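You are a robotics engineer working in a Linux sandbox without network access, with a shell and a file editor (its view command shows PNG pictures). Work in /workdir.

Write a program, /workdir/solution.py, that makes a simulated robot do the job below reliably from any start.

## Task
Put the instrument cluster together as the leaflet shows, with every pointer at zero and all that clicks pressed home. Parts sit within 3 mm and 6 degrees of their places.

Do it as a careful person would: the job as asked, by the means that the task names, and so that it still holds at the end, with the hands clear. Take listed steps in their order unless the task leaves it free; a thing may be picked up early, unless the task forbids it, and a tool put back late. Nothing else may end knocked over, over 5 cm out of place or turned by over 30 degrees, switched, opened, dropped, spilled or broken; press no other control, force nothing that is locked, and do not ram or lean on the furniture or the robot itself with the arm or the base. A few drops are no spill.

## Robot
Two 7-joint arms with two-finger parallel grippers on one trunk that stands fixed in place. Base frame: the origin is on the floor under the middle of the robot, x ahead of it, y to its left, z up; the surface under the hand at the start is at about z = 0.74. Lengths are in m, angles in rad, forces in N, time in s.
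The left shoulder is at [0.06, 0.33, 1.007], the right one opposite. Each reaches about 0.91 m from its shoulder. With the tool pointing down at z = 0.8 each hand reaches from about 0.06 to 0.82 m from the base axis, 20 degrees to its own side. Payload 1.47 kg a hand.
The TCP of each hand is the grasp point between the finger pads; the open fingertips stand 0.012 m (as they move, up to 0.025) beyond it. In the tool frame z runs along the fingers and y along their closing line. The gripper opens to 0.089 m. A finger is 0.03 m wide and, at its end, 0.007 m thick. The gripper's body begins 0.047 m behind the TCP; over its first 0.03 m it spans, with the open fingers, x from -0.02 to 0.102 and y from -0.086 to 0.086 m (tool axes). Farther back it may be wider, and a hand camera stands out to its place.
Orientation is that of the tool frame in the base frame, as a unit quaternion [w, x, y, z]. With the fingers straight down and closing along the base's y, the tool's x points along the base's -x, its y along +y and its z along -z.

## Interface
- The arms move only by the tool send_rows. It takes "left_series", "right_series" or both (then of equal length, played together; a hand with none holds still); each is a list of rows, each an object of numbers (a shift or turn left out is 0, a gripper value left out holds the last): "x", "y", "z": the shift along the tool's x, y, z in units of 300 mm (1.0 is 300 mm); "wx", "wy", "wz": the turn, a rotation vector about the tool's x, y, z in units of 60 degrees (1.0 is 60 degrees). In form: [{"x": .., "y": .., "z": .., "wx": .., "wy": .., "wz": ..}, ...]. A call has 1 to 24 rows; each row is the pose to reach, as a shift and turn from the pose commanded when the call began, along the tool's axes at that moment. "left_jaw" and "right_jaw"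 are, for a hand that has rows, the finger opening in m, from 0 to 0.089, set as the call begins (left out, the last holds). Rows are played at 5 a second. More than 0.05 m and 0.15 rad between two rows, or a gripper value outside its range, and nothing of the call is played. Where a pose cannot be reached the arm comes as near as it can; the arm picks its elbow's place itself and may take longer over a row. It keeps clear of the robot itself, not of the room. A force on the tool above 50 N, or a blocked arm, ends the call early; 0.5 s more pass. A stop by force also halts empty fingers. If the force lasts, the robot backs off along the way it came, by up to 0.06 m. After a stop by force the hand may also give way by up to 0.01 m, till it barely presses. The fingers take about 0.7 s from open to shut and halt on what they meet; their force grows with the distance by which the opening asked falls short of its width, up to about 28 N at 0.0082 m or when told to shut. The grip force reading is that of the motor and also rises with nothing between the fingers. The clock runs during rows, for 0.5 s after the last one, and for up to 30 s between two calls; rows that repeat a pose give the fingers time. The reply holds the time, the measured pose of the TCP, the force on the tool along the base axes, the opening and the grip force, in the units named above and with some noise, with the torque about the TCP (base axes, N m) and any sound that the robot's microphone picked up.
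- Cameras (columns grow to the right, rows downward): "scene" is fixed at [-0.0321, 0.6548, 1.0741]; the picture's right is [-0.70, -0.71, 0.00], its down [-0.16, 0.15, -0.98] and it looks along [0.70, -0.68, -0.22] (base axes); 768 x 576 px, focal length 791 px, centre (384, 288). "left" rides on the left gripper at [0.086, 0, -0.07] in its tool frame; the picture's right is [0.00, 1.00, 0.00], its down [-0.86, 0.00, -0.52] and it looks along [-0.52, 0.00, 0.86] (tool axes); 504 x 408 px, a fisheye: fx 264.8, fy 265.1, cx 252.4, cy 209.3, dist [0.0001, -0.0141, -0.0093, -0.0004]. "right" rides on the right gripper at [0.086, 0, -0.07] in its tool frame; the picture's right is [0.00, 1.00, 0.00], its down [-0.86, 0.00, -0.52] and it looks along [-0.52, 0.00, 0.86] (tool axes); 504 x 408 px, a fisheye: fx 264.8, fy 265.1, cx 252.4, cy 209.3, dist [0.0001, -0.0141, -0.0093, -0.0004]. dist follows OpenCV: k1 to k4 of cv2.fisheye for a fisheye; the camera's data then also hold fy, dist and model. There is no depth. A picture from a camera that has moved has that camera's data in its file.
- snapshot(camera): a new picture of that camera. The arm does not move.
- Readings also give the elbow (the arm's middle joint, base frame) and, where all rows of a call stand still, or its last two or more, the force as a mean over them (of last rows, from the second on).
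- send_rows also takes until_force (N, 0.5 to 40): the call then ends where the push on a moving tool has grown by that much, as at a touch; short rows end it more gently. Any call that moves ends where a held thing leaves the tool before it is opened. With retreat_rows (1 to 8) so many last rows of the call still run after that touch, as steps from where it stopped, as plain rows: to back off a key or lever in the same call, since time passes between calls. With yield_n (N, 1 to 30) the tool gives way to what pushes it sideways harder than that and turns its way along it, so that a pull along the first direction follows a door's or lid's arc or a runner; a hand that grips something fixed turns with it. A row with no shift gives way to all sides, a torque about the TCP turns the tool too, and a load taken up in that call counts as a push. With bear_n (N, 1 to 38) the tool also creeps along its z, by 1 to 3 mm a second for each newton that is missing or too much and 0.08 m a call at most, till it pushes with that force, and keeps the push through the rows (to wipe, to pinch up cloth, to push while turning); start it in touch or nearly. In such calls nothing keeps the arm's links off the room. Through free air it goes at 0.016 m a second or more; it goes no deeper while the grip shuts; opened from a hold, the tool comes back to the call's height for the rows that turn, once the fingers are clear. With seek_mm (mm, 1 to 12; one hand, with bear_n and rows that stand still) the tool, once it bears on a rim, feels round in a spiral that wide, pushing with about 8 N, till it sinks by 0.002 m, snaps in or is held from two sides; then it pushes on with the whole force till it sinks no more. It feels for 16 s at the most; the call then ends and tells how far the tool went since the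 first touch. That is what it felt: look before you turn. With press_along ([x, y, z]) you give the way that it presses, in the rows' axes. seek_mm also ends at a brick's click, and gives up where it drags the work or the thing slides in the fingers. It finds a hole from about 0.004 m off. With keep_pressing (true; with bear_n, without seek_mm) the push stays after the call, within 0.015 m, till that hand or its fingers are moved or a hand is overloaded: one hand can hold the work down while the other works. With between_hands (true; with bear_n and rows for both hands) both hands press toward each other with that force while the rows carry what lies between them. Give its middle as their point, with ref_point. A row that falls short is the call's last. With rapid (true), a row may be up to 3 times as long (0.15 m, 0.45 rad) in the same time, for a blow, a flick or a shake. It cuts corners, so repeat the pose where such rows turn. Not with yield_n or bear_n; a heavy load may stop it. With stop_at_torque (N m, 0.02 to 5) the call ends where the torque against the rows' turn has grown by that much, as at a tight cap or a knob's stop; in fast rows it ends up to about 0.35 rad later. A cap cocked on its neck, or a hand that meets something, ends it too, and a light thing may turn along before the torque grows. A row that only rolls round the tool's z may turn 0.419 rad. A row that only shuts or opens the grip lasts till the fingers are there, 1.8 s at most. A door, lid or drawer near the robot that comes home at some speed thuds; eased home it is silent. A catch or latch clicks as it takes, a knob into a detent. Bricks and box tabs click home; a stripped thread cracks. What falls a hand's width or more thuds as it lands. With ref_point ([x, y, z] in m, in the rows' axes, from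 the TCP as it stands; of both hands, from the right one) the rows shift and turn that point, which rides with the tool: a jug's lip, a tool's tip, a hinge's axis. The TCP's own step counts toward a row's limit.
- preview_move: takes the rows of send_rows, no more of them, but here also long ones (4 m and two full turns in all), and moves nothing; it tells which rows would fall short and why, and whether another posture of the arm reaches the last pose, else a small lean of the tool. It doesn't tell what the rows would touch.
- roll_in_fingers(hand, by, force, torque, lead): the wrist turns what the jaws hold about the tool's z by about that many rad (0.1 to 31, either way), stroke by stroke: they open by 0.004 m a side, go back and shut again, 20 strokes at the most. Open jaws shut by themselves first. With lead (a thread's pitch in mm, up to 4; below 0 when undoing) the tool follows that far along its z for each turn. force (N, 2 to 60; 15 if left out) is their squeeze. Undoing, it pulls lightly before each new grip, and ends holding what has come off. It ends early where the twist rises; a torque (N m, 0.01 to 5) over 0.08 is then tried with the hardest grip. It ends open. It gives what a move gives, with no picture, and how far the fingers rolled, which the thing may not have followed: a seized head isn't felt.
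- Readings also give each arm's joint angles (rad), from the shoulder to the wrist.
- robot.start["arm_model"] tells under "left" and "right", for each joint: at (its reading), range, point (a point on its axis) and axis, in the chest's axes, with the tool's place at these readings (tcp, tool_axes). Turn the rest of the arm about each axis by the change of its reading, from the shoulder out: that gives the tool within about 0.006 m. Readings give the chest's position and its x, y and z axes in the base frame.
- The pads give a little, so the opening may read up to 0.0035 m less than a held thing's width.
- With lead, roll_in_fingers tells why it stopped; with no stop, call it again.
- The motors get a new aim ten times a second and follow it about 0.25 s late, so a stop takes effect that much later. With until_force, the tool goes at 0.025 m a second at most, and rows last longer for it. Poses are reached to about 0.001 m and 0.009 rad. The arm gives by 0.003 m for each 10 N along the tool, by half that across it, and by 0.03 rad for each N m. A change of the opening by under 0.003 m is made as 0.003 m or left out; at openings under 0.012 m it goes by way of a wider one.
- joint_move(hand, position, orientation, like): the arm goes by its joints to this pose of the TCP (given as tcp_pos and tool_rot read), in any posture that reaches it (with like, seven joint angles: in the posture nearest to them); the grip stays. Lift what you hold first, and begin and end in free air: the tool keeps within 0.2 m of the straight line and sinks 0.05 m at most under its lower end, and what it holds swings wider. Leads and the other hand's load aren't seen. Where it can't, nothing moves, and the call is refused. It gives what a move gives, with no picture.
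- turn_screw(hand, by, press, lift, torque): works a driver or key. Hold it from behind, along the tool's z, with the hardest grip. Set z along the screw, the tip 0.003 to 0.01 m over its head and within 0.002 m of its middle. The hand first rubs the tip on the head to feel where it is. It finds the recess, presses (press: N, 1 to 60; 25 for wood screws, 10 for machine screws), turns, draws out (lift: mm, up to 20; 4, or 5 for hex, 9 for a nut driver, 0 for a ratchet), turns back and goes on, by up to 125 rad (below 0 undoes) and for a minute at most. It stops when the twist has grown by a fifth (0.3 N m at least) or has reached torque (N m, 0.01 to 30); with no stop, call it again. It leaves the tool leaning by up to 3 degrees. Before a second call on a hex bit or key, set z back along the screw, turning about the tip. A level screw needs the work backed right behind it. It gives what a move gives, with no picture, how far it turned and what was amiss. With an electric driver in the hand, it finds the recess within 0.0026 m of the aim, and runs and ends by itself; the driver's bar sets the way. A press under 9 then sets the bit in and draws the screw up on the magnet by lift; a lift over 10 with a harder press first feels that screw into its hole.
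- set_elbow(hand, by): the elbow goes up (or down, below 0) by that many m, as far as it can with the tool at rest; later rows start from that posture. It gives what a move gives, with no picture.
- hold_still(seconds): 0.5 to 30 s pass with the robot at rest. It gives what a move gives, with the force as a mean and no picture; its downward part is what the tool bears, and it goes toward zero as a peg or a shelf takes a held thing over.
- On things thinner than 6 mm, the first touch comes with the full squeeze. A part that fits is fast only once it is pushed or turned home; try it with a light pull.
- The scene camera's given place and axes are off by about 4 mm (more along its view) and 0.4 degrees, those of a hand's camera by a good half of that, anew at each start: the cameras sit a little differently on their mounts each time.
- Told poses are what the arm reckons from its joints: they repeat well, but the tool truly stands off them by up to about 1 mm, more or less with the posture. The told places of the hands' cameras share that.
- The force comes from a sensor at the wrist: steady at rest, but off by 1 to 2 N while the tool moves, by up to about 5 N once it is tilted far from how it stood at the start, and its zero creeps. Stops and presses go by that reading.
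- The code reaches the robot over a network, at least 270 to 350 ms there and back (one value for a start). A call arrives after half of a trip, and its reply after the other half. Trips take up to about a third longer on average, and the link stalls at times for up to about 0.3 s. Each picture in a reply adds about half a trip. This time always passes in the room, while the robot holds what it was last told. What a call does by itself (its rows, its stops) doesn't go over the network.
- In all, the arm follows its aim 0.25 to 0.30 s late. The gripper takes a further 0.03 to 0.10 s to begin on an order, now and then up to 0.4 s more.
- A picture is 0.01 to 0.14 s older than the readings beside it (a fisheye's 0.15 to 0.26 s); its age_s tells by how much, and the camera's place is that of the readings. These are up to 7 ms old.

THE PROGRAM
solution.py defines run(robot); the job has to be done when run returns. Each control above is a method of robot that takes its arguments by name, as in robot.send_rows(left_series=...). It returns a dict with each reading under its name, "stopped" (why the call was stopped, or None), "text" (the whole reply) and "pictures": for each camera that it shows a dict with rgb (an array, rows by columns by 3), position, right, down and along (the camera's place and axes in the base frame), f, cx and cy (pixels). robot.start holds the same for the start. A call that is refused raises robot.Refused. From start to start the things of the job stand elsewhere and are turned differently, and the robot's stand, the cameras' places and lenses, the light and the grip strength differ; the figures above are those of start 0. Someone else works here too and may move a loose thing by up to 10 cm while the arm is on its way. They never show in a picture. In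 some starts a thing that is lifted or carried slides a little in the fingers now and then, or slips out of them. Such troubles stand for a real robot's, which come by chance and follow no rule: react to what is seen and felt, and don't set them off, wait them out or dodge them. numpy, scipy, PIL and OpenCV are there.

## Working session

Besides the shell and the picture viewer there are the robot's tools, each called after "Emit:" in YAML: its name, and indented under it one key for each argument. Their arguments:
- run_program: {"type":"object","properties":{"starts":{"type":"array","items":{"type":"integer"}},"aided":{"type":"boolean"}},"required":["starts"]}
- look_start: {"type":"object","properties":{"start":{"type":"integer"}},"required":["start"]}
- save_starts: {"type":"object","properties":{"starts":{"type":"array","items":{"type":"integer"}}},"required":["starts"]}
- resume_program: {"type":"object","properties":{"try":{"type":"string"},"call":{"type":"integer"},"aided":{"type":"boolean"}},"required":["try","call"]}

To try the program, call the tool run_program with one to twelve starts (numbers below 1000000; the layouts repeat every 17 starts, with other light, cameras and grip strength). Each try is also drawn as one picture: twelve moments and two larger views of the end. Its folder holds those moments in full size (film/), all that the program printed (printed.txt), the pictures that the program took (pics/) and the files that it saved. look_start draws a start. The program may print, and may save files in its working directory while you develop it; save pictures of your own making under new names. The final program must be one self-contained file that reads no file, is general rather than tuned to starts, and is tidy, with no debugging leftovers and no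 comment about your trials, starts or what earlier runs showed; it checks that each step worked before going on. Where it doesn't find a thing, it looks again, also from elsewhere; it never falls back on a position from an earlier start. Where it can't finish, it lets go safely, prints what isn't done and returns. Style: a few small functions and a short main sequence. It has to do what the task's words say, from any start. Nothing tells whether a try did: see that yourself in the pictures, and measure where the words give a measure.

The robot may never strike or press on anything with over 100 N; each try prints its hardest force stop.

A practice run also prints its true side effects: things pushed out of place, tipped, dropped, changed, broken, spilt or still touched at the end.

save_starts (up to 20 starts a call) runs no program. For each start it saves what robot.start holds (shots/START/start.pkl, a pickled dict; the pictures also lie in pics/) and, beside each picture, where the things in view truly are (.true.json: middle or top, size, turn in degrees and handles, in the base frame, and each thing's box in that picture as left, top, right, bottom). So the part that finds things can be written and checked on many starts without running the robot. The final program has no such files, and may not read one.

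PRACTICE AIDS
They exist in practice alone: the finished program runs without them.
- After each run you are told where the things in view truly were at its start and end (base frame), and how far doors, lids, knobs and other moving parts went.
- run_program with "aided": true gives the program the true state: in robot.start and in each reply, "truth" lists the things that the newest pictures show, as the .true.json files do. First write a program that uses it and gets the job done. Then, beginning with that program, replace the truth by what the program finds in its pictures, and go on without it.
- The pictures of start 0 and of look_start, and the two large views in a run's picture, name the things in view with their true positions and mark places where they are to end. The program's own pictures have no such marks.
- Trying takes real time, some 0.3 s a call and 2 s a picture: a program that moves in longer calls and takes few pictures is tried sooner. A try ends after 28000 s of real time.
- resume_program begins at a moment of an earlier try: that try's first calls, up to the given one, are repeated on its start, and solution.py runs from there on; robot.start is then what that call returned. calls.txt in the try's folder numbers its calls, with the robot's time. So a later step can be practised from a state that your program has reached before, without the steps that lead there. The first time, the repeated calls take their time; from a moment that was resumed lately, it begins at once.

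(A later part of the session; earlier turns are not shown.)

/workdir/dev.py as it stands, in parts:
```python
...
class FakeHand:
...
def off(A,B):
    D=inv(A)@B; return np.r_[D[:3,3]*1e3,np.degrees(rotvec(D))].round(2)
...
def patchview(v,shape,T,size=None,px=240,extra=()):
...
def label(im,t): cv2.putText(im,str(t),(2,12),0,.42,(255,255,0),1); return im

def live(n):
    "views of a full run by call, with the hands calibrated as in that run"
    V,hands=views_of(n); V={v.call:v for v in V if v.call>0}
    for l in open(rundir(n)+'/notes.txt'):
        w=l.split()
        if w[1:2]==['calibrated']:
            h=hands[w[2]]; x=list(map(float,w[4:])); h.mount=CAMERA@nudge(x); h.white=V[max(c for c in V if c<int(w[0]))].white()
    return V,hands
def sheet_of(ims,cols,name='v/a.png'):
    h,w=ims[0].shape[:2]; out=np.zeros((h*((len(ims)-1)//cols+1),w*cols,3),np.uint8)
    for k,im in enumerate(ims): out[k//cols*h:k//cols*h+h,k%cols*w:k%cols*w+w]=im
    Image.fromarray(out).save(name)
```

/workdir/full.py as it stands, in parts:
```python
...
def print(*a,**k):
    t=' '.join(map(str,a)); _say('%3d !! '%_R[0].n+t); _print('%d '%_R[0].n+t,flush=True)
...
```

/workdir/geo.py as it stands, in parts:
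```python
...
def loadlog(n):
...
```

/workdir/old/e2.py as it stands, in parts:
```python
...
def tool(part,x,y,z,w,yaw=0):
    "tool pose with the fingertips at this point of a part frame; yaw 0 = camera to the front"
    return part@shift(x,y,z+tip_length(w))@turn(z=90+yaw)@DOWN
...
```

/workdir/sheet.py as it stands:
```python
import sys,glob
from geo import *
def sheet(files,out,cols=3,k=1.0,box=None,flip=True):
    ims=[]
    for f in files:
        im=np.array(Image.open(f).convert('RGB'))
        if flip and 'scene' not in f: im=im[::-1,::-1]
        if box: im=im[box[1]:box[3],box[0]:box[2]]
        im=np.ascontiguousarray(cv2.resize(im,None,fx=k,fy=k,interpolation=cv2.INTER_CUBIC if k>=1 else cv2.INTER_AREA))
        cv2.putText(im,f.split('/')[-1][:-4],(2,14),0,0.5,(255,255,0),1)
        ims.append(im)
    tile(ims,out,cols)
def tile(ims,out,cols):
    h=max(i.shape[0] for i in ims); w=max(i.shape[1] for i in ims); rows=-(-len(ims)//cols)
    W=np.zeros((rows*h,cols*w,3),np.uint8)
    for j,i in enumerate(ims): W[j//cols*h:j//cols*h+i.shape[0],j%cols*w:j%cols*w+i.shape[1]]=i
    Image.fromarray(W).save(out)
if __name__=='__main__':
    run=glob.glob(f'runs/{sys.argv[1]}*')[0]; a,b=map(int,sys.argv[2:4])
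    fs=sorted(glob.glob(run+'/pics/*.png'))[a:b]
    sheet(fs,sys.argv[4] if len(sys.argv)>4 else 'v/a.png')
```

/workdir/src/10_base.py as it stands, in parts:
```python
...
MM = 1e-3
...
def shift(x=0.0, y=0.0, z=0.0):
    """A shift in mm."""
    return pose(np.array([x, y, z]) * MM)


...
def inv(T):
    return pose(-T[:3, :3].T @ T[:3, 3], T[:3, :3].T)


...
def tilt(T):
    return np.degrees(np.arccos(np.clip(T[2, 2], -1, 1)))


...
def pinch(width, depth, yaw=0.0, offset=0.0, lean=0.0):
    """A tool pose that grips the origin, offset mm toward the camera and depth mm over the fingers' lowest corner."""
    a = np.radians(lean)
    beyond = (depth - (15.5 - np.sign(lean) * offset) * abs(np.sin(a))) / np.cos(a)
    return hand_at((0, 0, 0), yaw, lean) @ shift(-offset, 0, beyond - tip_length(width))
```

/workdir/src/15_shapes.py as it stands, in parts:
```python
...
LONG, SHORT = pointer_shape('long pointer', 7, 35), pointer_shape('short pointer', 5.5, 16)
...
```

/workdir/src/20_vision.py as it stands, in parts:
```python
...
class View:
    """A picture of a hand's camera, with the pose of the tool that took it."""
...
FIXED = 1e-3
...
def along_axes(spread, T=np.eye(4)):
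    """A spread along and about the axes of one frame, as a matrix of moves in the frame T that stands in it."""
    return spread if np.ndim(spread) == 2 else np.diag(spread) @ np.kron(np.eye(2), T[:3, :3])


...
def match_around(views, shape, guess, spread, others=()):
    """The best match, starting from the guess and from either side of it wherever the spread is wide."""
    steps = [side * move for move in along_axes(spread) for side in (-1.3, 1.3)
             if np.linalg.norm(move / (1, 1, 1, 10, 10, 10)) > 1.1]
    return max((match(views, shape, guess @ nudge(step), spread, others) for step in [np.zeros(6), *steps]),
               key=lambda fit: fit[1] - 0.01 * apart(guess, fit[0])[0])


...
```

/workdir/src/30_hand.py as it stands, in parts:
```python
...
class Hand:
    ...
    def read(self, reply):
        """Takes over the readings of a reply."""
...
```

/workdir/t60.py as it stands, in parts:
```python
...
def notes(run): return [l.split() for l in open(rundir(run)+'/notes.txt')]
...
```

```bash
cd /workdir && cat > t119.py <<'E'
from t98 import *
run='41:144'
for i,n,kw,d in loadlog(run):
    if 425<=i<=464 or 500<=i<=520:
        T=[t for t in d.get('truth') or [] if ('pointer' in t['name'] or 'needle' in t['name']) and t['centre'][1]<.3 and abs(t['centre'][1]-.2244)>.005 and (i>470 or abs(t['centre'][1]-.17)>.005)]
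        r=(np.round(np.array(d['left_tcp_pos'])*1e3,1),round(d['left_grip_width']*1e3,1),np.round(d['left_ft_force'],1),d['stopped']) if 'left_tcp_pos' in d else ()
        print(i,n,*r,[(np.round(np.array(t['centre'])*1e3,1).tolist(),t.get('yaw'),t.get('tilt')) for t in T])
    if i==425:
        for t in d['truth']: print(t)
E
python3 t119.py 2>&1 | cut -c1-220
```

```text
425 snapshot [([444.0, 179.0, 759.0], -90.0, 0), ([444.0, 287.0, 759.0], -90.0, 0)]
{'name': 'cluster circuit board', 'centre': [0.452, -0.029, 0.782], 'size': [0.248, 0.096, 0.052], 'yaw': -90.0, 'tilt': 0, 'foot_top_z': [0.756, 0.808]}
{'name': 'dial plate', 'centre': [0.453, -0.029, 0.773], 'size': [0.248, 0.096, 0.03], 'yaw': -90.0, 'tilt': 0, 'foot_top_z': [0.758, 0.788]}
{'name': 'blue dial lamp', 'centre': [0.423, -0.108, 0.763], 'size': [0.012, 0.012, 0.019], 'yaw': 64.0, 'tilt': 0, 'foot_top_z': [0.753, 0.773]}
{'name': 'blue dial lamp', 'centre': [0.479, -0.008, 0.763], 'size': [0.012, 0.012, 0.019], 'yaw': -166.0, 'tilt': 0, 'foot_top_z': [0.753, 0.773]}
{'name': 'blue dial lamp', 'centre': [0.479, -0.05, 0.763], 'size': [0.012, 0.012, 0.019], 'yaw': 149.0, 'tilt': 0, 'foot_top_z': [0.753, 0.773]}
{'name': 'blue dial lamp', 'centre': [0.423, 0.05, 0.763], 'size': [0.012, 0.012, 0.019], 'yaw': -17.0, 'tilt': 0, 'foot_top_z': [0.753, 0.773]}
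{'name': 'mileage display', 'centre': [0.419, -0.029, 0.763], 'size': [0.034, 0.016, 0.02], 'yaw': -91.0, 'tilt': 0, 'foot_top_z': [0.753, 0.773]}
{'name': 'long orange pointer', 'centre': [0.444, 0.179, 0.759], 'size': [0.032, 0.032, 0.01], 'yaw': -90.0, 'tilt': 0, 'foot_top_z': [0.754, 0.764]}
{'name': 'long orange pointer', 'centre': [0.444, 0.287, 0.759], 'size': [0.032, 0.032, 0.01], 'yaw': -90.0, 'tilt': 0, 'foot_top_z': [0.754, 0.764]}
{'name': 'short orange pointer', 'centre': [0.45, 0.227, 0.759], 'size': [0.017, 0.017, 0.01], 'yaw': -90.0, 'tilt': 0, 'foot_top_z': [0.754, 0.764]}
{'name': 'short orange pointer', 'centre': [0.45, 0.335, 0.759], 'size': [0.017, 0.017, 0.01], 'yaw': -90.0, 'tilt': 0, 'foot_top_z': [0.754, 0.764]}
{'name': 'black cluster hood', 'centre': [0.385, -0.37, 0.759], 'size': [0.262, 0.11, 0.023], 'yaw': 85.0, 'tilt': 0, 'foot_top_z': [0.748, 0.771]}
{'name': 'clear cluster lens', 'centre': [0.607, -0.379, 0.763], 'size': [0.268, 0.116, 0.012], 'yaw': -95.0, 'tilt': 0, 'foot_top_z': [0.757, 0.768]}
{'name': 'red trip button', 'centre': [0.364, 0.265, 0.754], 'size': [0.011, 0.011, 0.013], 'yaw': -31.0, 'tilt': 0, 'foot_top_z': [0.748, 0.761]}
{'name': 'cluster housing', 'centre': [0.453, -0.029, 0.763], 'size': [0.256, 0.104, 0.03], 'yaw': -90.0, 'tilt': 0, 'foot_top_z': [0.748, 0.778]}
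{'name': 'wide blue kit board', 'centre': [0.515, 0.108, 0.75], 'size': [0.57, 0.31, 0.02], 'yaw': -90.0, 'tilt': 0, 'foot_top_z': [0.74, 0.76]}
426 send_rows [383.1 -69.  877.7] 60.4 [ 0.  -0.5  0.2] None [([444.0, 179.0, 759.0], -90.0, 0), ([444.0, 287.0, 759.0], -90.0, 0)]
427 joint_move [433.2 357.1 875.2] 60.4 [-0.2 -0.5 -0.1] None [([444.0, 179.0, 759.0], -90.0, 0), ([444.0, 287.0, 759.0], -90.0, 0)]
428 send_rows [434.6 356.7 854.6] 60.4 [-0.1 -0.3  0.4] None [([444.0, 179.0, 759.0], -90.0, 0), ([444.0, 287.0, 759.0], -90.0, 0)]
429 snapshot [([444.0, 179.0, 759.0], -90.0, 0), ([444.0, 287.0, 759.0], -90.0, 0)]
430 send_rows [376.  301.1 854.2] 60.4 [-0.4 -0.1 -0.1] None [([444.0, 179.0, 759.0], -90.0, 0), ([444.0, 287.0, 759.0], -90.0, 0)]
431 snapshot [([444.0, 179.0, 759.0], -90.0, 0), ([444.0, 287.0, 759.0], -90.0, 0)]
432 send_rows [452.  278.7 810. ] 21.2 [-0.3 -0.1 -0.1] None [([444.0, 179.0, 759.0], -90.0, 0), ([444.0, 287.0, 759.0], -90.0, 0)]
433 snapshot [([444.0, 179.0, 759.0], -90.0, 0), ([444.0, 287.0, 759.0], -90.0, 0)]
434 send_rows [453.7 278.  799.7] 21.2 [0.1 0.1 0.2] None [([444.0, 179.0, 759.0], -90.0, 0), ([444.0, 287.0, 759.0], -90.0, 0)]
435 send_rows [454.1 277.7 796. ] 21.2 [-0.1 -0.3  0. ] None [([444.0, 179.0, 759.0], -90.0, 0), ([444.0, 287.0, 759.0], -90.0, 0)]
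436 send_rows [454.1 278.3 781.6] 21.2 [-0.1 -0.4 -0.1] None [([444.0, 179.0, 759.0], -90.0, 0), ([444.0, 287.0, 759.0], -90.0, 0)]
437 send_rows [454.  278.1 781.8] 14.8 [-0.5 -0.8  0.3] None [([444.0, 179.0, 759.0], -90.0, 0), ([446.0, 288.0, 760.0], -94.0, 6)]
438 send_rows [454.2 277.8 802.2] 14.4 [ 0.  -0.3 -0.1] None [([444.0, 179.0, 759.0], -90.0, 0), ([446.0, 287.0, 780.0], -94.0, 6)]
439 send_rows [453.6 278.1 874.8] 14.4 [-0.2 -0.5  0.4] None [([444.0, 179.0, 759.0], -90.0, 0), ([445.0, 287.0, 853.0], -94.0, 6)]
440 joint_move [458.7  18.7 875.1] 14.4 [-0.6 -0.1  0.2] None [([444.0, 179.0, 759.0], -90.0, 0), ([450.0, 28.0, 853.0], -95.0, 6)]
441 send_rows [458.1  18.9 840.1] 14.4 [ 0.  -0.6  0.2] None [([444.0, 179.0, 759.0], -90.0, 0), ([450.0, 28.0, 818.0], -95.0, 6)]
442 snapshot [([444.0, 179.0, 759.0], -90.0, 0), ([450.0, 28.0, 818.0], -95.0, 6)]
443 send_rows [457.4  16.1 816.5] 14.4 [-0.2 -0.4  0. ] None [([444.0, 179.0, 759.0], -90.0, 0), ([449.0, 25.0, 794.0], -94.0, 6)]
444 send_rows [456.2  15.7 813.5] 14.4 [ 0.2 -0.5  0. ] None [([444.0, 179.0, 759.0], -90.0, 0), ([448.0, 25.0, 791.0], -94.0, 6)]
445 send_rows [456.2  15.6 811.9] 14.4 [ 0.  -0.6  0.6] stopped in row 3 (left hand): the force on the tool changed by as much as was asked; the commanded pose now lies on the row's line, as far along as the tool got [([
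446 send_rows [461.1  17.  816.8] 14.4 [-0.1 -0.5 -0.2] None [([444.0, 179.0, 759.0], -90.0, 0), ([453.0, 26.0, 794.0], -94.0, 5)]
447 send_rows [461.2  17.1 812.8] 14.4 [-0.3 -0.5  0. ] None [([444.0, 179.0, 759.0], -90.0, 0), ([453.0, 26.0, 790.0], -94.0, 5)]
448 send_rows [461.2  17.2 811.3] 14.4 [-0.6  0.   1.1] stopped in row 3 (left hand): the force on the tool changed by as much as was asked; the commanded pose now lies on the row's line, as far along as the tool got [([
449 send_rows [461.5  16.9 811.3] 14.4 [ 0.1 -0.4  0.3] stopped in row 2 (left hand): the force on the tool changed by as much as was asked; the commanded pose now lies on the row's line, as far along as the tool got [([
450 send_rows [460.7  17.7 815.6] 14.4 [ 0.  -0.6 -0.1] None [([444.0, 179.0, 759.0], -90.0, 0), ([452.0, 27.0, 793.0], -94.0, 5)]
451 send_rows [461.1  17.5 812.9] 14.4 [ 0.1 -0.3 -0.3] None [([444.0, 179.0, 759.0], -90.0, 0), ([453.0, 27.0, 791.0], -94.0, 5)]
452 send_rows [460.8  17.2 811.2] 14.4 [ 0.  -0.6  0. ] stopped in row 3 (left hand): the force on the tool changed by as much as was asked; the commanded pose now lies on the row's line, as far along as the tool got [([
453 send_rows [461.   17.1 811.3] 14.4 [-0.2 -0.2  0. ] stopped in row 2 (left hand): the force on the tool changed by as much as was asked; the commanded pose now lies on the row's line, as far along as the tool got [([
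454 send_rows [461.1  17.5 815.8] 14.4 [-0.4 -0.4 -0.1] None [([444.0, 179.0, 759.0], -90.0, 0), ([453.0, 27.0, 794.0], -94.0, 5)]
455 send_rows [461.2  18.3 812.3] 14.4 [ 0.2 -0.5  0. ] None [([444.0, 179.0, 759.0], -90.0, 0), ([453.0, 28.0, 790.0], -94.0, 5)]
456 send_rows [461.1  18.4 810.8] 14.4 [-0.3 -0.4  0.1] stopped in row 4 (left hand): the force on the tool changed by as much as was asked; the commanded pose now lies on the row's line, as far along as the tool got [([
457 send_rows [461.2  18.6 809.7] 14.4 [-0.1 -0.3 -0.1] stopped in row 3 (left hand): the force on the tool changed by as much as was asked; the commanded pose now lies on the row's line, as far along as the tool got [([
458 send_rows [461.3  18.6 809.3] 14.4 [-0.8 -0.2  0.5] stopped in row 2 (left hand): the force on the tool changed by as much as was asked; the commanded pose now lies on the row's line, as far along as the tool got [([
459 send_rows [461.4  18.5 809.4] 19.6 [ 0.1 -0.3  0.2] None [([444.0, 179.0, 759.0], -90.0, 0), ([441.0, 24.0, 782.0], -39.0, 0)]
460 send_rows [460.8  18.6 832.2] 19.6 [-0.1 -0.3  0. ] None [([444.0, 179.0, 759.0], -90.0, 0), ([441.0, 24.0, 782.0], -39.0, 0)]
461 snapshot [([444.0, 179.0, 759.0], -90.0, 0), ([441.0, 24.0, 782.0], -39.0, 0)]
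462 send_rows [460.6  19.  874.6] 19.6 [ 0.  -0.5 -0.2] None [([444.0, 179.0, 759.0], -90.0, 0), ([441.0, 24.0, 782.0], -39.0, 0)]
463 send_rows [460.6  19.  874.3] 19.6 [-0.1 -0.5 -0.2] None [([444.0, 179.0, 759.0], -90.0, 0), ([441.0, 24.0, 782.0], -39.0, 0)]
464 joint_move [392.3 500.4 944.6] 19.6 [-0.2 -0.6  0. ] None [([444.0, 179.0, 759.0], -90.0, 0), ([441.0, 24.0, 782.0], -39.0, 0)]
500 send_rows [452.7 170.4 810.9] 20.4 [ 0.  -0.5  0. ] None [([444.0, 179.0, 759.0], -90.0, 0), ([441.0, 24.0, 782.0], -39.0, 0)]
501 snapshot [([444.0, 179.0, 759.0], -90.0, 0), ([441.0, 24.0, 782.0], -39.0, 0)]
502 send_rows [453.5 169.3 798.9] 20.4 [-0.2 -0.5 -0.2] None [([444.0, 179.0, 759.0], -90.0, 0), ([441.0, 24.0, 782.0], -39.0, 0)]
503 send_rows [454.  169.8 796.3] 20.4 [-0.2 -0.5 -0.2] None [([444.0, 179.0, 759.0], -90.0, 0), ([441.0, 24.0, 782.0], -39.0, 0)]
504 send_rows [453.4 169.6 782.5] 20.4 [ 0.  -0.6 -0.2] None [([444.0, 179.0, 759.0], -90.0, 0), ([441.0, 24.0, 782.0], -39.0, 0)]
505 send_rows [453.5 169.6 782.5] 14.4 [-0.1 -0.6 -0.1] None [([444.0, 178.0, 759.0], -90.0, 1), ([441.0, 24.0, 782.0], -39.0, 0)]
506 send_rows [453.7 170.3 802.7] 14.4 [ 0.  -0.2 -0.1] None [([445.0, 179.0, 779.0], -90.0, 1), ([441.0, 24.0, 782.0], -39.0, 0)]
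507 send_rows [452.7 170.2 874.2] 14.4 [-0.6 -0.1  0. ] None [([444.0, 179.0, 851.0], -90.0, 0), ([441.0, 24.0, 782.0], -39.0, 0)]
508 joint_move [459.8  18.8 874.3] 14.4 [-0.4 -0.4  0.3] None [([451.0, 28.0, 851.0], -90.0, 1), ([441.0, 24.0, 782.0], -39.0, 0)]
509 send_rows [458.7  19.8 842. ] 14.4 [-0.1 -0.7 -0.2] None [([450.0, 29.0, 819.0], -90.0, 1), ([441.0, 24.0, 782.0], -39.0, 0)]
510 snapshot [([450.0, 29.0, 819.0], -90.0, 1), ([441.0, 24.0, 782.0], -39.0, 0)]
511 send_rows [455.9  15.1 817.2] 14.4 [-0.1 -0.7  0. ] None [([447.0, 24.0, 794.0], -90.0, 1), ([441.0, 24.0, 782.0], -39.0, 0)]
512 send_rows [457.   15.9 815.3] 14.4 [-0.6 -0.7 -0.2] None [([448.0, 25.0, 792.0], -90.0, 1), ([441.0, 24.0, 782.0], -39.0, 0)]
513 send_rows [457.   15.6 815.1] 14.4 [-0.2 -0.5  0.3] stopped in row 2 (left hand): the force on the tool changed by as much as was asked; the commanded pose now lies on the row's line, as far along as the tool got [([
514 send_rows [461.4  16.6 819.1] 14.4 [-0.2 -0.6 -0.3] None [([452.0, 25.0, 796.0], -90.0, 1), ([441.0, 24.0, 782.0], -39.0, 0)]
515 send_rows [461.6  16.6 816.9] 14.4 [ 0.2 -0.8 -0.1] None [([452.0, 25.0, 794.0], -90.0, 1), ([441.0, 24.0, 782.0], -39.0, 0)]
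516 send_rows [462.1  16.  815. ] 14.4 [-0.3 -0.6  0.5] stopped in row 4 (left hand): the force on the tool changed by as much as was asked; the commanded pose now lies on the row's line, as far along as the tool got [([
517 send_rows [462.2  15.9 814.9] 14.4 [-0.3 -0.6  0.6] stopped in row 3 (left hand): the force on the tool changed by as much as was asked; the commanded pose now lies on the row's line, as far along as the tool got [([
518 send_rows [461.3  17.1 819.8] 14.4 [-0.2 -0.8 -0.3] None [([452.0, 26.0, 797.0], -90.0, 1), ([441.0, 23.0, 782.0], -39.0, 0)]
519 send_rows [461.2  15.7 815.9] 14.4 [-0.3 -0.9 -0.1] None [([452.0, 25.0, 793.0], -90.0, 1), ([441.0, 23.0, 782.0], -39.0, 0)]
520 send_rows [461.4  15.5 815. ] 14.4 [-0.3 -0.6  0.2] stopped in row 3 (left hand): the force on the tool changed by as much as was asked; the commanded pose now lies on the row's line, as far along as the tool got [([
```

View /workdir/v/a.png

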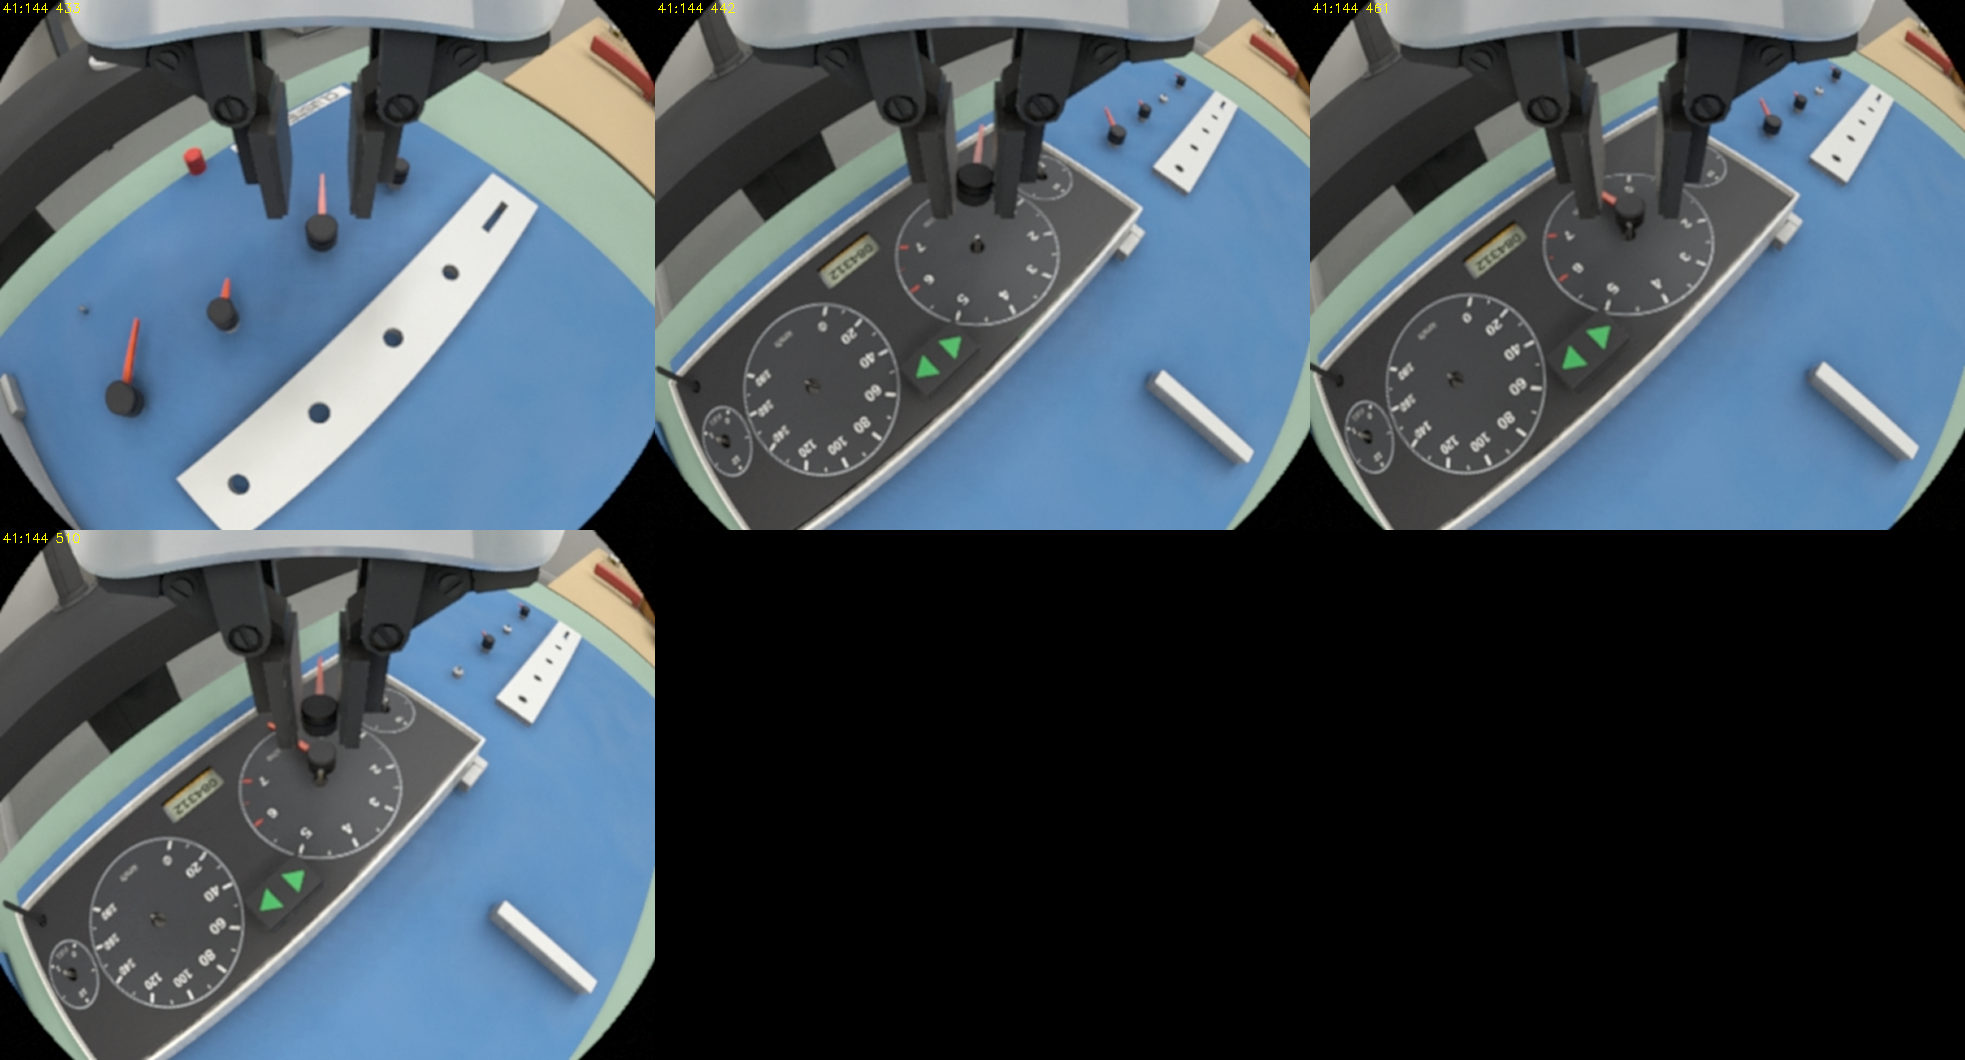

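```bash
cd /workdir && cat t98.py; cat > t120.py <<'E'
from t98 import *
import pickle
out=[]
for d in sorted(glob.glob('runs/041_*'))+sorted(glob.glob('runs/039_*'))+sorted(glob.glob('runs/038_*')):
    run='%d:%s'%(int(d[5:8]),d.split('start')[1]); L=open(d+'/notes.txt').read().split('\n')
    calls=[(int(l.split()[0]),l.split()[3],float(l.split()[5])) for l in L if ' in hand ' in l and 'pointer' in l]
    log={i:(n,kw,r) for i,n,kw,r in loadlog(run)}
    V,hands=live(run)
    for c,kind,q in calls:
        v=V[c]; T=[t for t in log[c][2]['truth'] if 'pointer' in t['name'] and t['centre'][2]>.8]
        if not T: continue
        t=T[0]; w=[round(log[k][2]['left_grip_width']*1e3,1) for k in range(c-6,c)if 'left_grip_width' in log[k][2]]
        out.append((run,c,kind,q,t,w,v))
        if t['tilt']>1 or abs(t['yaw']+90)>2: print(run,c,kind,q,t['tilt'],t['yaw'],w)
print(len(out),np.bincount([o[4]['tilt'] for o in out]))
pickle.dump([(o[:6],o[6].rgb.astype(np.uint8),o[6].tool,o[6].width,o[6].focal,o[6].centre,o[6].dist,o[6].hand.mount,o[6].hand.white) for o in out],open('v/inhand.pkl','wb'))
E
OMP_NUM_THREADS=1 python3 t120.py 2>&1 | tail -40
```

```text
from dev import *
import time
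def bench_of(run,H):
    V,hands=live(run); B=Bench.__new__(Bench); B.fixed=[Part(HOUSING,H),Part(BOARD,H)]; B.loose=[]; B.phantoms=[]; B.snags=[]; B.level=.748
    for h in hands.values(): h.level=.748
    B.left,B.right=B.hands=hands['left'],hands['right']
    return V,B
def housing_of(run):
    for i,n,kw,d in loadlog(run):
        for t in d.get('truth') or []:
            if 'housing' in t['name']: return at(*t['centre'][:2],.778,t['yaw'])
if __name__=='__main__':
    V,B=bench_of('36:0',housing_of('36:0'))
    W=[V[c] for c in V if 146<=c<=176]
    for sh in (LONG,SHORT):
        print(sh.name,[show(p.pose) for p in B.search(W,sh)])
    for run in ('34:103','34:38','34:56'):
        H=housing_of(run); V,B=bench_of(run,H); c0=[int(l.split()[3].strip(',')) for l in open(rundir(run)+'/notes.txt') if l.startswith('== hood')][0]
        W=[V[c] for c in V if c>c0][:2]; B.fixed.append(Part(DIAL,H@shift(z=-1.3)))
        for sh in (LONG,SHORT):
            print(run,sh.name,[off(H,p.pose) for p in B.search(W,sh,area=((H@shift(z=0))[:3,3],150))], sorted([round(s,2) for v in W for s,_ in B.candidates(v,sh,B.things(),(H[:3,3],150))])[::-1][:5])
    Image.fromarray(W[0].rgb.astype(np.uint8)[::-1,::-1]).resize((1008,816)).save('v/a.png')
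41:141 471 short 0.66 1 -95.0 [18.1, 11.1, 11.1, 11.1, 11.1, 11.1]
41:142 421 long 0.75 4 -92.0 [21.2, 14.4, 14.4, 14.4, 14.4, 14.4]
41:142 498 short 0.67 7 -95.0 [18.4, 11.6, 11.6, 11.6, 11.6, 11.6]
41:144 442 long 0.58 6 -95.0 [21.2, 14.8, 14.4, 14.4, 14.4, 14.4]
41:147 440 long 0.61 5 -97.0 [21.1, 14.9, 14.9, 14.3, 14.3, 14.3]
41:150 678 long 0.79 5 -93.0 [21.2, 14.5, 14.5, 14.5, 14.5, 14.5]
41:150 751 short 0.65 7 -93.0 [18.5, 11.5, 11.5, 11.5, 11.5, 11.5]
41:150 787 short 0.72 2 -90.0 [17.6, 11.1, 11.1, 11.1, 11.1, 11.1]
41:153 561 short 0.66 7 -95.0 [17.9, 11.5, 11.5, 11.5, 11.5, 11.5]
39:100 501 long 0.77 4 -87.0 [20.9, 14.4, 14.4, 14.4, 14.4, 14.4]
39:100 578 short 0.66 5 -91.0 [17.6, 11.5, 11.5, 11.5, 11.5, 11.5]
39:101 542 short 0.65 7 -94.0 [18.1, 12.0, 11.6, 11.6, 11.6, 11.6]
39:105 533 long 0.79 2 -90.0 [20.8, 14.3, 14.3, 14.3, 14.3, 14.3]
39:105 605 short 0.7 6 -85.0 [17.9, 11.7, 11.7, 11.7, 11.7, 11.7]
39:106 574 short 0.63 2 -94.0 [18.0, 11.3, 11.3, 11.3, 11.3, 11.3]
39:107 411 long 0.76 4 -93.0 [21.3, 14.3, 14.3, 14.3, 14.3, 14.3]
39:108 531 short 0.68 3 -90.0 [18.5, 11.1, 11.1, 11.1, 11.1, 11.1]
39:109 399 long 0.78 2 -91.0 [21.3, 14.4, 14.4, 14.4, 14.4, 14.4]
39:109 449 long 0.83 5 -87.0 [20.7, 14.4, 14.4, 14.4, 14.4, 14.4]
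39:116 683 long 0.78 4 -92.0 [21.2, 14.5, 14.5, 14.5, 14.5, 14.5]
39:116 755 short 0.37 5 -60.0 [17.7, 10.7, 10.7, 10.7, 10.7, 10.7]
39:97 429 long 0.5 1 -71.0 [21.1, 14.4, 14.4, 14.4, 14.1, 14.1]
39:97 482 long 0.85 3 -87.0 [20.7, 14.4, 14.4, 14.4, 14.4, 14.4]
39:97 586 short 0.69 5 -97.0 [18.1, 11.5, 11.5, 11.5, 11.5, 11.5]
39:98 552 short 0.68 3 -90.0 [17.7, 11.2, 11.2, 11.2, 11.2, 11.2]
38:35 510 long 0.72 2 -90.0 [20.8, 14.3, 14.3, 14.3, 14.3, 14.3]
38:72 448 long 0.73 2 -90.0 [21.1, 14.3, 14.3, 14.3, 14.3, 14.3]
38:72 484 long 0.8 4 -92.0 [20.9, 14.3, 14.3, 14.3, 14.3, 14.3]
38:81 549 short 0.69 6 -92.0 [17.5, 11.5, 11.5, 11.5, 11.5, 11.5]
38:83 475 long 0.82 6 -86.0 [20.7, 14.4, 14.4, 14.4, 14.4, 14.4]
38:84 506 long 0.81 3 -92.0 [20.7, 14.3, 14.3, 14.3, 14.3, 14.3]
38:84 548 short 0.69 1 -96.0 [18.0, 10.9, 10.9, 10.9, 10.9, 10.9]
38:84 592 short 0.56 5 -70.0 [17.7, 11.2, 11.2, 11.2, 11.2, 11.2]
38:88 569 short 0.63 5 -91.0 [17.8, 11.5, 11.5, 11.5, 11.5, 11.5]
38:88 606 short 0.66 3 -90.0 [18.5, 11.1, 11.1, 11.1, 11.1, 11.1]
38:89 445 long 0.77 5 -94.0 [21.1, 14.4, 14.4, 14.4, 14.4, 14.4]
38:92 439 long 0.74 3 -92.0 [21.3, 14.3, 14.3, 14.3, 14.3, 14.3]
38:92 480 long 0.58 4 -93.0 [20.8, 14.3, 14.3, 14.3, 14.3, 14.3]
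38:99 674 long 0.5 1 -74.0 [21.1, 14.4, 14.4, 14.4, 14.1, 14.1]
146 [80 30  6  6  6 10  4  4]
```

```bash
cd /workdir && cat > t121.py <<'E'
from dev import *
import pickle,sys
D=pickle.load(open('v/inhand.pkl','rb'))
def mk(rec):
    (run,c,kind,q,t,w),rgb,tool,width,focal,centre,dist,mount,white=rec
    h=FakeHand('left'); h.pose=tool; h.width=width; h.mount=mount; h.white=white
    return View(dict(rgb=rgb,f=focal[0],fy=focal[1],cx=centre[0]+.5,cy=centre[1]+.5,dist=dist[:-1][::-1]),h)
if __name__=='__main__':
  ims=[]; res=[]
  for rec in D:
    (run,c,kind,q,t,w)=rec[0]; v=mk(rec); sh=LONG if kind=='long' else SHORT
    G=min((shift(z=-4)@pinch(2*sh.solids[0].r/MM,3,y) for y in (0,180)),key=lambda G:(v.tool@inv(G))[0,0])
    T0=v.tool@inv(G)
    A,qa=match_around([v],sh,T0,along_axes((1.5,.3,.5,FIXED,FIXED,1.5),inv(G)))
    B,qb=match_around([v],sh,T0,along_axes((1.5,.3,.5,4,4,3),inv(G)))
    res.append((t['tilt'],tilt(B),qa,qb))
    if t['tilt']>2 or tilt(B)>3:
        print(run,c,kind,'true',t['tilt'],t['yaw'],np.round(np.diff(t['foot_top_z'])*1e3),'| %.2f'%qa,off(T0,A)[[0,1,5]].round(1),'| %.2f'%qb,off(T0,B).round(1))
        if len(ims)<24 and t['tilt']>3: ims.append(label(patchview(v,sh,A,size=22),'%s %d'%(run,t['tilt'])))
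  res=np.array(res); print(np.corrcoef(res[:,0],res[:,1])[0,1]); sheet_of(ims,6)
E
OMP_NUM_THREADS=1 python3 t121.py 2>&1 | tail -70
```

```text
39:106 517 short true 1 -90.0 [11.] | 0.62 [-0.7  0.   0. ] | 0.73 [ 0.   0.1 -0.2  0.8  3.1 -0.7]
39:106 574 short true 2 -94.0 [11.] | 0.65 [ 0.1 -0.1 -1.3] | 0.77 [ 0.3  0.  -0.   0.5  3.8 -2.4]
39:107 411 long true 4 -93.0 [13.] | 0.77 [ 1.  -0.2 -2.5] | 0.81 [ 1.7  0.2 -0.2  2.6  6.  -3.8]
39:107 447 long true 0 -90.0 [10.] | 0.77 [ 1.3 -0.  -0.4] | 0.81 [ 2.1  0.  -0.1  1.1  6.8 -0.8]
39:107 483 short true 0 -90.0 [10.] | 0.63 [ 1.5 -0.1 -0.2] | 0.72 [ 2.3 -0.1  0.1 -1.5  5.4  0.3]
39:107 520 short true 0 -89.0 [10.] | 0.67 [ 0.6 -0.1 -0.3] | 0.74 [ 0.8 -0.1  0.1 -0.5  2.8 -0.3]
39:108 421 long true 0 -90.0 [10.] | 0.73 [ 1.9 -0.  -0.4] | 0.84 [ 2.3  0.   0.1  1.7  5.9 -1. ]
39:108 494 short true 1 -90.0 [11.] | 0.78 [ 0.6  0.  -0.4] | 0.81 [ 1.2  0.  -0.1  0.6  3.2 -1.1]
39:108 531 short true 3 -90.0 [11.] | 0.67 [ 0.9 -0.1 -0.4] | 0.71 [ 1.5 -0.1 -0.1 -0.7  2.9  0.1]
39:109 399 long true 2 -91.0 [12.] | 0.75 [ 2.  -0.3 -0.9] | 0.80 [ 2.   0.1  0.2  4.5  4.  -2.3]
39:109 449 long true 5 -87.0 [14.] | 0.81 [ 1.2 -0.1  2.8] | 0.83 [ 1.6  0.1  0.1 -2.6  2.8  2.6]
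39:109 495 short true 1 -89.0 [11.] | 0.62 [-0.8  0.1  0.9] | 0.67 [1.5 0.  0.1 2.  3.  0.4]
39:116 683 long true 4 -92.0 [13.] | 0.78 [-0.1 -0.5 -1.4] | 0.83 [ 0.8  0.1 -0.2  3.1  7.4 -3.2]
39:116 755 short true 5 -60.0 [11.] | 0.37 [ 0.1 -0.  -0. ] | 0.42 [ 0.9 -0.1  0.1  0.3  6.1  0.1]
39:116 816 short true 0 -90.0 [10.] | 0.39 [-2.7  0.1  0. ] | 0.45 [ 1.8 -0.2  0.1 -2.8 -2.3 -0.1]
39:121 525 long true 0 -91.0 [10.] | 0.79 [ 1.4 -0.1 -0.4] | 0.82 [ 1.6 -0.   0.1 -1.   4.  -0.3]
39:121 563 short true 1 -91.0 [10.] | 0.68 [ 0.1 -0.2 -0.2] | 0.73 [ 0.3 -0.   0.1 -1.8  3.  -0.1]
39:95 451 long true 0 -90.0 [10.] | 0.70 [ 2.1  0.  -0.2] | 0.85 [ 2.5  0.3 -0.   2.2  6.9 -1.1]
39:95 525 short true 0 -90.0 [10.] | 0.57 [0.2 0.  0. ] | 0.70 [ 0.7  0.  -0.   0.   3.3 -0. ]
39:95 566 short true 1 -90.0 [10.] | 0.65 [-0.3 -0.  -0.3] | 0.74 [-0.1 -0.   0.   0.9  3.6 -0.6]
39:97 429 long true 1 -71.0 [10.] | 0.49 [0.2 0.3 2.2] | 0.60 [0.5 0.4 0.1 2.8 6.5 4.7]
39:97 482 long true 3 -87.0 [12.] | 0.86 [1.4 0.2 2.7] | 0.84 [ 1.4  0.1 -0.   0.5  1.7  2.8]
39:97 586 short true 5 -97.0 [13.] | 0.69 [ 1.4 -0.3 -1.7] | 0.72 [ 1.6 -0.1 -0.  -1.7  2.4 -1.8]
39:98 478 long true 0 -90.0 [11.] | 0.73 [ 0.1 -0.  -0.5] | 0.81 [ 0.6 -0.  -0.  -0.4  5.1 -0.4]
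39:98 515 long true 0 -91.0 [10.] | 0.75 [ 1.7 -0.  -0.5] | 0.81 [ 2.  -0.1  0.  -0.9  6.9 -0.3]
39:98 552 short true 3 -90.0 [11.] | 0.68 [ 1.8 -0.1 -0.3] | 0.79 [ 2.  -0.   0.3  0.1  2.7 -0.6]
39:98 593 short true 0 -89.0 [11.] | 0.63 [ 1.8 -0.  -0.5] | 0.73 [ 2.2  0.1  0.3 -0.7  3.6 -0.8]
38:104 454 long true 1 -90.0 [10.] | 0.75 [ 0.9 -0.   0.2] | 0.83 [ 1.4 -0.3 -0.3 -2.5  8.4  0.5]
38:104 527 short true 0 -91.0 [10.] | 0.59 [ 0.1 -0.1 -0.6] | 0.67 [ 0.4 -0.1  0.2 -0.4  3.5 -0.5]
38:104 567 short true 0 -89.0 [11.] | 0.68 [0.3 0.  0.2] | 0.69 [-0.1 -0.   0.2  0.  -5.1  0.4]
38:35 473 long true 0 -91.0 [10.] | 0.73 [ 0.4 -0.1 -0.3] | 0.80 [ 0.7 -0.1 -0.1 -3.4  7.   0.4]
38:35 510 long true 2 -90.0 [12.] | 0.73 [ 1.  -0.1 -0.2] | 0.83 [ 1.5 -0.1 -0.   1.7  5.1 -0.6]
38:35 554 short true 0 -90.0 [11.] | 0.58 [ 0.9 -0.   0.2] | 0.65 [ 1.2  0.1  0.2 -1.2  3.6 -0. ]
38:72 448 long true 2 -90.0 [12.] | 0.73 [ 0.6 -0.2 -0.4] | 0.79 [ 0.6 -0.2  0.2 -0.7  4.  -0. ]
38:72 484 long true 4 -92.0 [13.] | 0.79 [ 0.7 -0.1 -2.4] | 0.84 [ 1.  -0.3  0.1  0.1  5.8 -1.3]
38:72 520 short true 0 -91.0 [11.] | 0.64 [ 0.7 -0.2 -0.7] | 0.72 [ 1.2 -0.  -0.1 -0.2  3.2 -1.1]
38:72 556 short true 1 -90.0 [10.] | 0.72 [-0.2 -0.2 -0.6] | 0.84 [-0.  -0.1  0.1 -0.9  3.9 -0.5]
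38:80 505 long true 0 -91.0 [10.] | 0.69 [ 1.5 -0.2 -0.7] | 0.78 [-0.5  0.1  0.3  4.2 -4.7 -1.8]
38:80 581 short true 0 -90.0 [10.] | 0.70 [ 0.4  0.1 -0.1] | 0.82 [ 0.8 -0.   0.1  1.3  3.4 -0.1]
38:81 435 long true 0 -89.0 [11.] | 0.75 [ 0.  -0.1  0. ] | 0.84 [ 0.4  0.1 -0.3  2.6  7.5 -1.1]
38:81 472 long true 0 -89.0 [10.] | 0.79 [ 1.2 -0.   0.1] | 0.83 [ 1.2 -0.   0.4  0.2  3.6  0.7]
38:81 508 short true 0 -90.0 [10.] | 0.62 [ 0.6 -0.2 -0.8] | 0.74 [ 1.3 -0.   0.1 -0.8  4.2 -1.2]
38:81 549 short true 6 -92.0 [13.] | 0.63 [ 1.1 -0.1 -1.3] | 0.75 [ 1.7 -0.  -0.  -0.4  3.  -1.8]
38:83 439 long true 0 -90.0 [10.] | 0.71 [ 1.6  0.  -0.7] | 0.88 [ 2.3  0.2 -0.1  1.8  7.3 -1.6]
38:83 475 long true 6 -86.0 [14.] | 0.61 [ 1.1 -0.   0.3] | 0.82 [1.3 0.2 0.2 0.5 4.  3.1]
38:83 511 short true 0 -89.0 [10.] | 0.60 [1.8 0.1 0.4] | 0.67 [2.4 0.  0.3 0.3 4.1 0.6]
38:83 547 short true 0 -90.0 [10.] | 0.65 [1.4 0.1 0.5] | 0.73 [ 1.7 -0.   0.3  1.1  4.1 -1.6]
38:84 469 long true 1 -90.0 [10.] | 0.77 [ 0.4 -0.   0.2] | 0.83 [ 0.8  0.  -0.2 -1.3  5.3  0.4]
38:84 506 long true 3 -92.0 [12.] | 0.82 [ 1.6  0.  -2.4] | 0.89 [ 2.3  0.2 -0.1  3.3  7.3 -3.2]
38:84 592 short true 5 -70.0 [12.] | 0.59 [2.6 0.1 1.3] | 0.64 [ 1.1  0.1  0.2  1.9 -5.4  6.1]
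38:88 497 long true 0 -90.0 [10.] | 0.78 [ 0.4 -0.   0.5] | 0.82 [ 0.6  0.  -0.1  1.8  7.9 -0.2]
38:88 569 short true 5 -91.0 [12.] | 0.65 [ 0.  -0.1 -0.9] | 0.69 [ 2.2 -0.1 -0.   1.2  3.4 -1.9]
38:88 606 short true 3 -90.0 [11.] | 0.65 [ 0.9 -0.1 -1.2] | 0.77 [ 1.4 -0.   0.2 -0.4  3.5 -1.5]
38:89 445 long true 5 -94.0 [14.] | 0.76 [ 1.4 -0.1 -3.7] | 0.85 [ 2.  -0.2 -0.2 -1.   6.  -3.1]
38:89 482 long true 0 -90.0 [10.] | 0.78 [ 1.5 -0.  -0.1] | 0.80 [ 2.3  0.   0.  -1.1  6.1  0.2]
38:89 518 short true 0 -90.0 [11.] | 0.63 [1.2 0.  0. ] | 0.74 [ 1.6 -0.   0.1  0.   4.6  0.3]
38:89 555 short true 0 -89.0 [10.] | 0.65 [1.7 0.1 1.2] | 0.74 [ 2.3  0.1  0.2 -0.2  4.4  1.7]
38:90 459 long true 0 -90.0 [10.] | 0.69 [ 1.4 -0.   0.1] | 0.83 [ 1.8  0.2 -0.   2.1  7.1 -0.8]
38:90 496 long true 0 -90.0 [10.] | 0.75 [ 0.7 -0.1  0.2] | 0.82 [ 0.8 -0.1  0.3 -1.9  5.5  0.7]
38:90 533 short true 0 -89.0 [10.] | 0.64 [ 1.1 -0.  -0. ] | 0.70 [ 1.5  0.   0.4 -0.7  4.7  0.2]
38:90 570 short true 0 -89.0 [11.] | 0.70 [-0.2 -0.   0.6] | 0.74 [ 0.4 -0.1  0.2 -0.2  4.9  0.8]
38:92 439 long true 3 -92.0 [12.] | 0.78 [ 2.2 -0.3 -1.4] | 0.83 [ 2.2 -0.3  0.1 -2.   6.9 -0.9]
38:92 480 long true 4 -93.0 [13.] | 0.58 [0.5 0.  1.1] | 0.85 [ 1.  -0.  -0.   3.7  7.3 -3.4]
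38:92 529 short true 0 -90.0 [10.] | 0.65 [ 2.1 -0.   0.4] | 0.75 [ 2.7 -0.   0.3 -0.7  3.9  0.8]
38:92 565 short true 1 -89.0 [10.] | 0.70 [3.  0.1 0.2] | 0.80 [ 2.3 -0.   0.3 -1.   4.8  0.8]
38:99 674 long true 1 -74.0 [11.] | 0.46 [1.3 0.1 2.6] | 0.63 [ 1.8  0.3 -0.3  2.6  8.9  2.6]
38:99 719 long true 0 -91.0 [10.] | 0.73 [0.1 0.  0. ] | 0.77 [ 0.6  0.  -0.1  2.   5.4 -0.7]
38:99 755 short true 0 -89.0 [10.] | 0.62 [1.7 0.  0.4] | 0.73 [ 2.1  0.   0.3 -0.1  4.5  0.6]
38:99 808 short true 1 -90.0 [11.] | 0.33 [ 0.5 -0.  -0. ] | 0.40 [ 0.8 -0.2  0.1 -2.8 -4.  -2.4]
-0.026496356332345917
```

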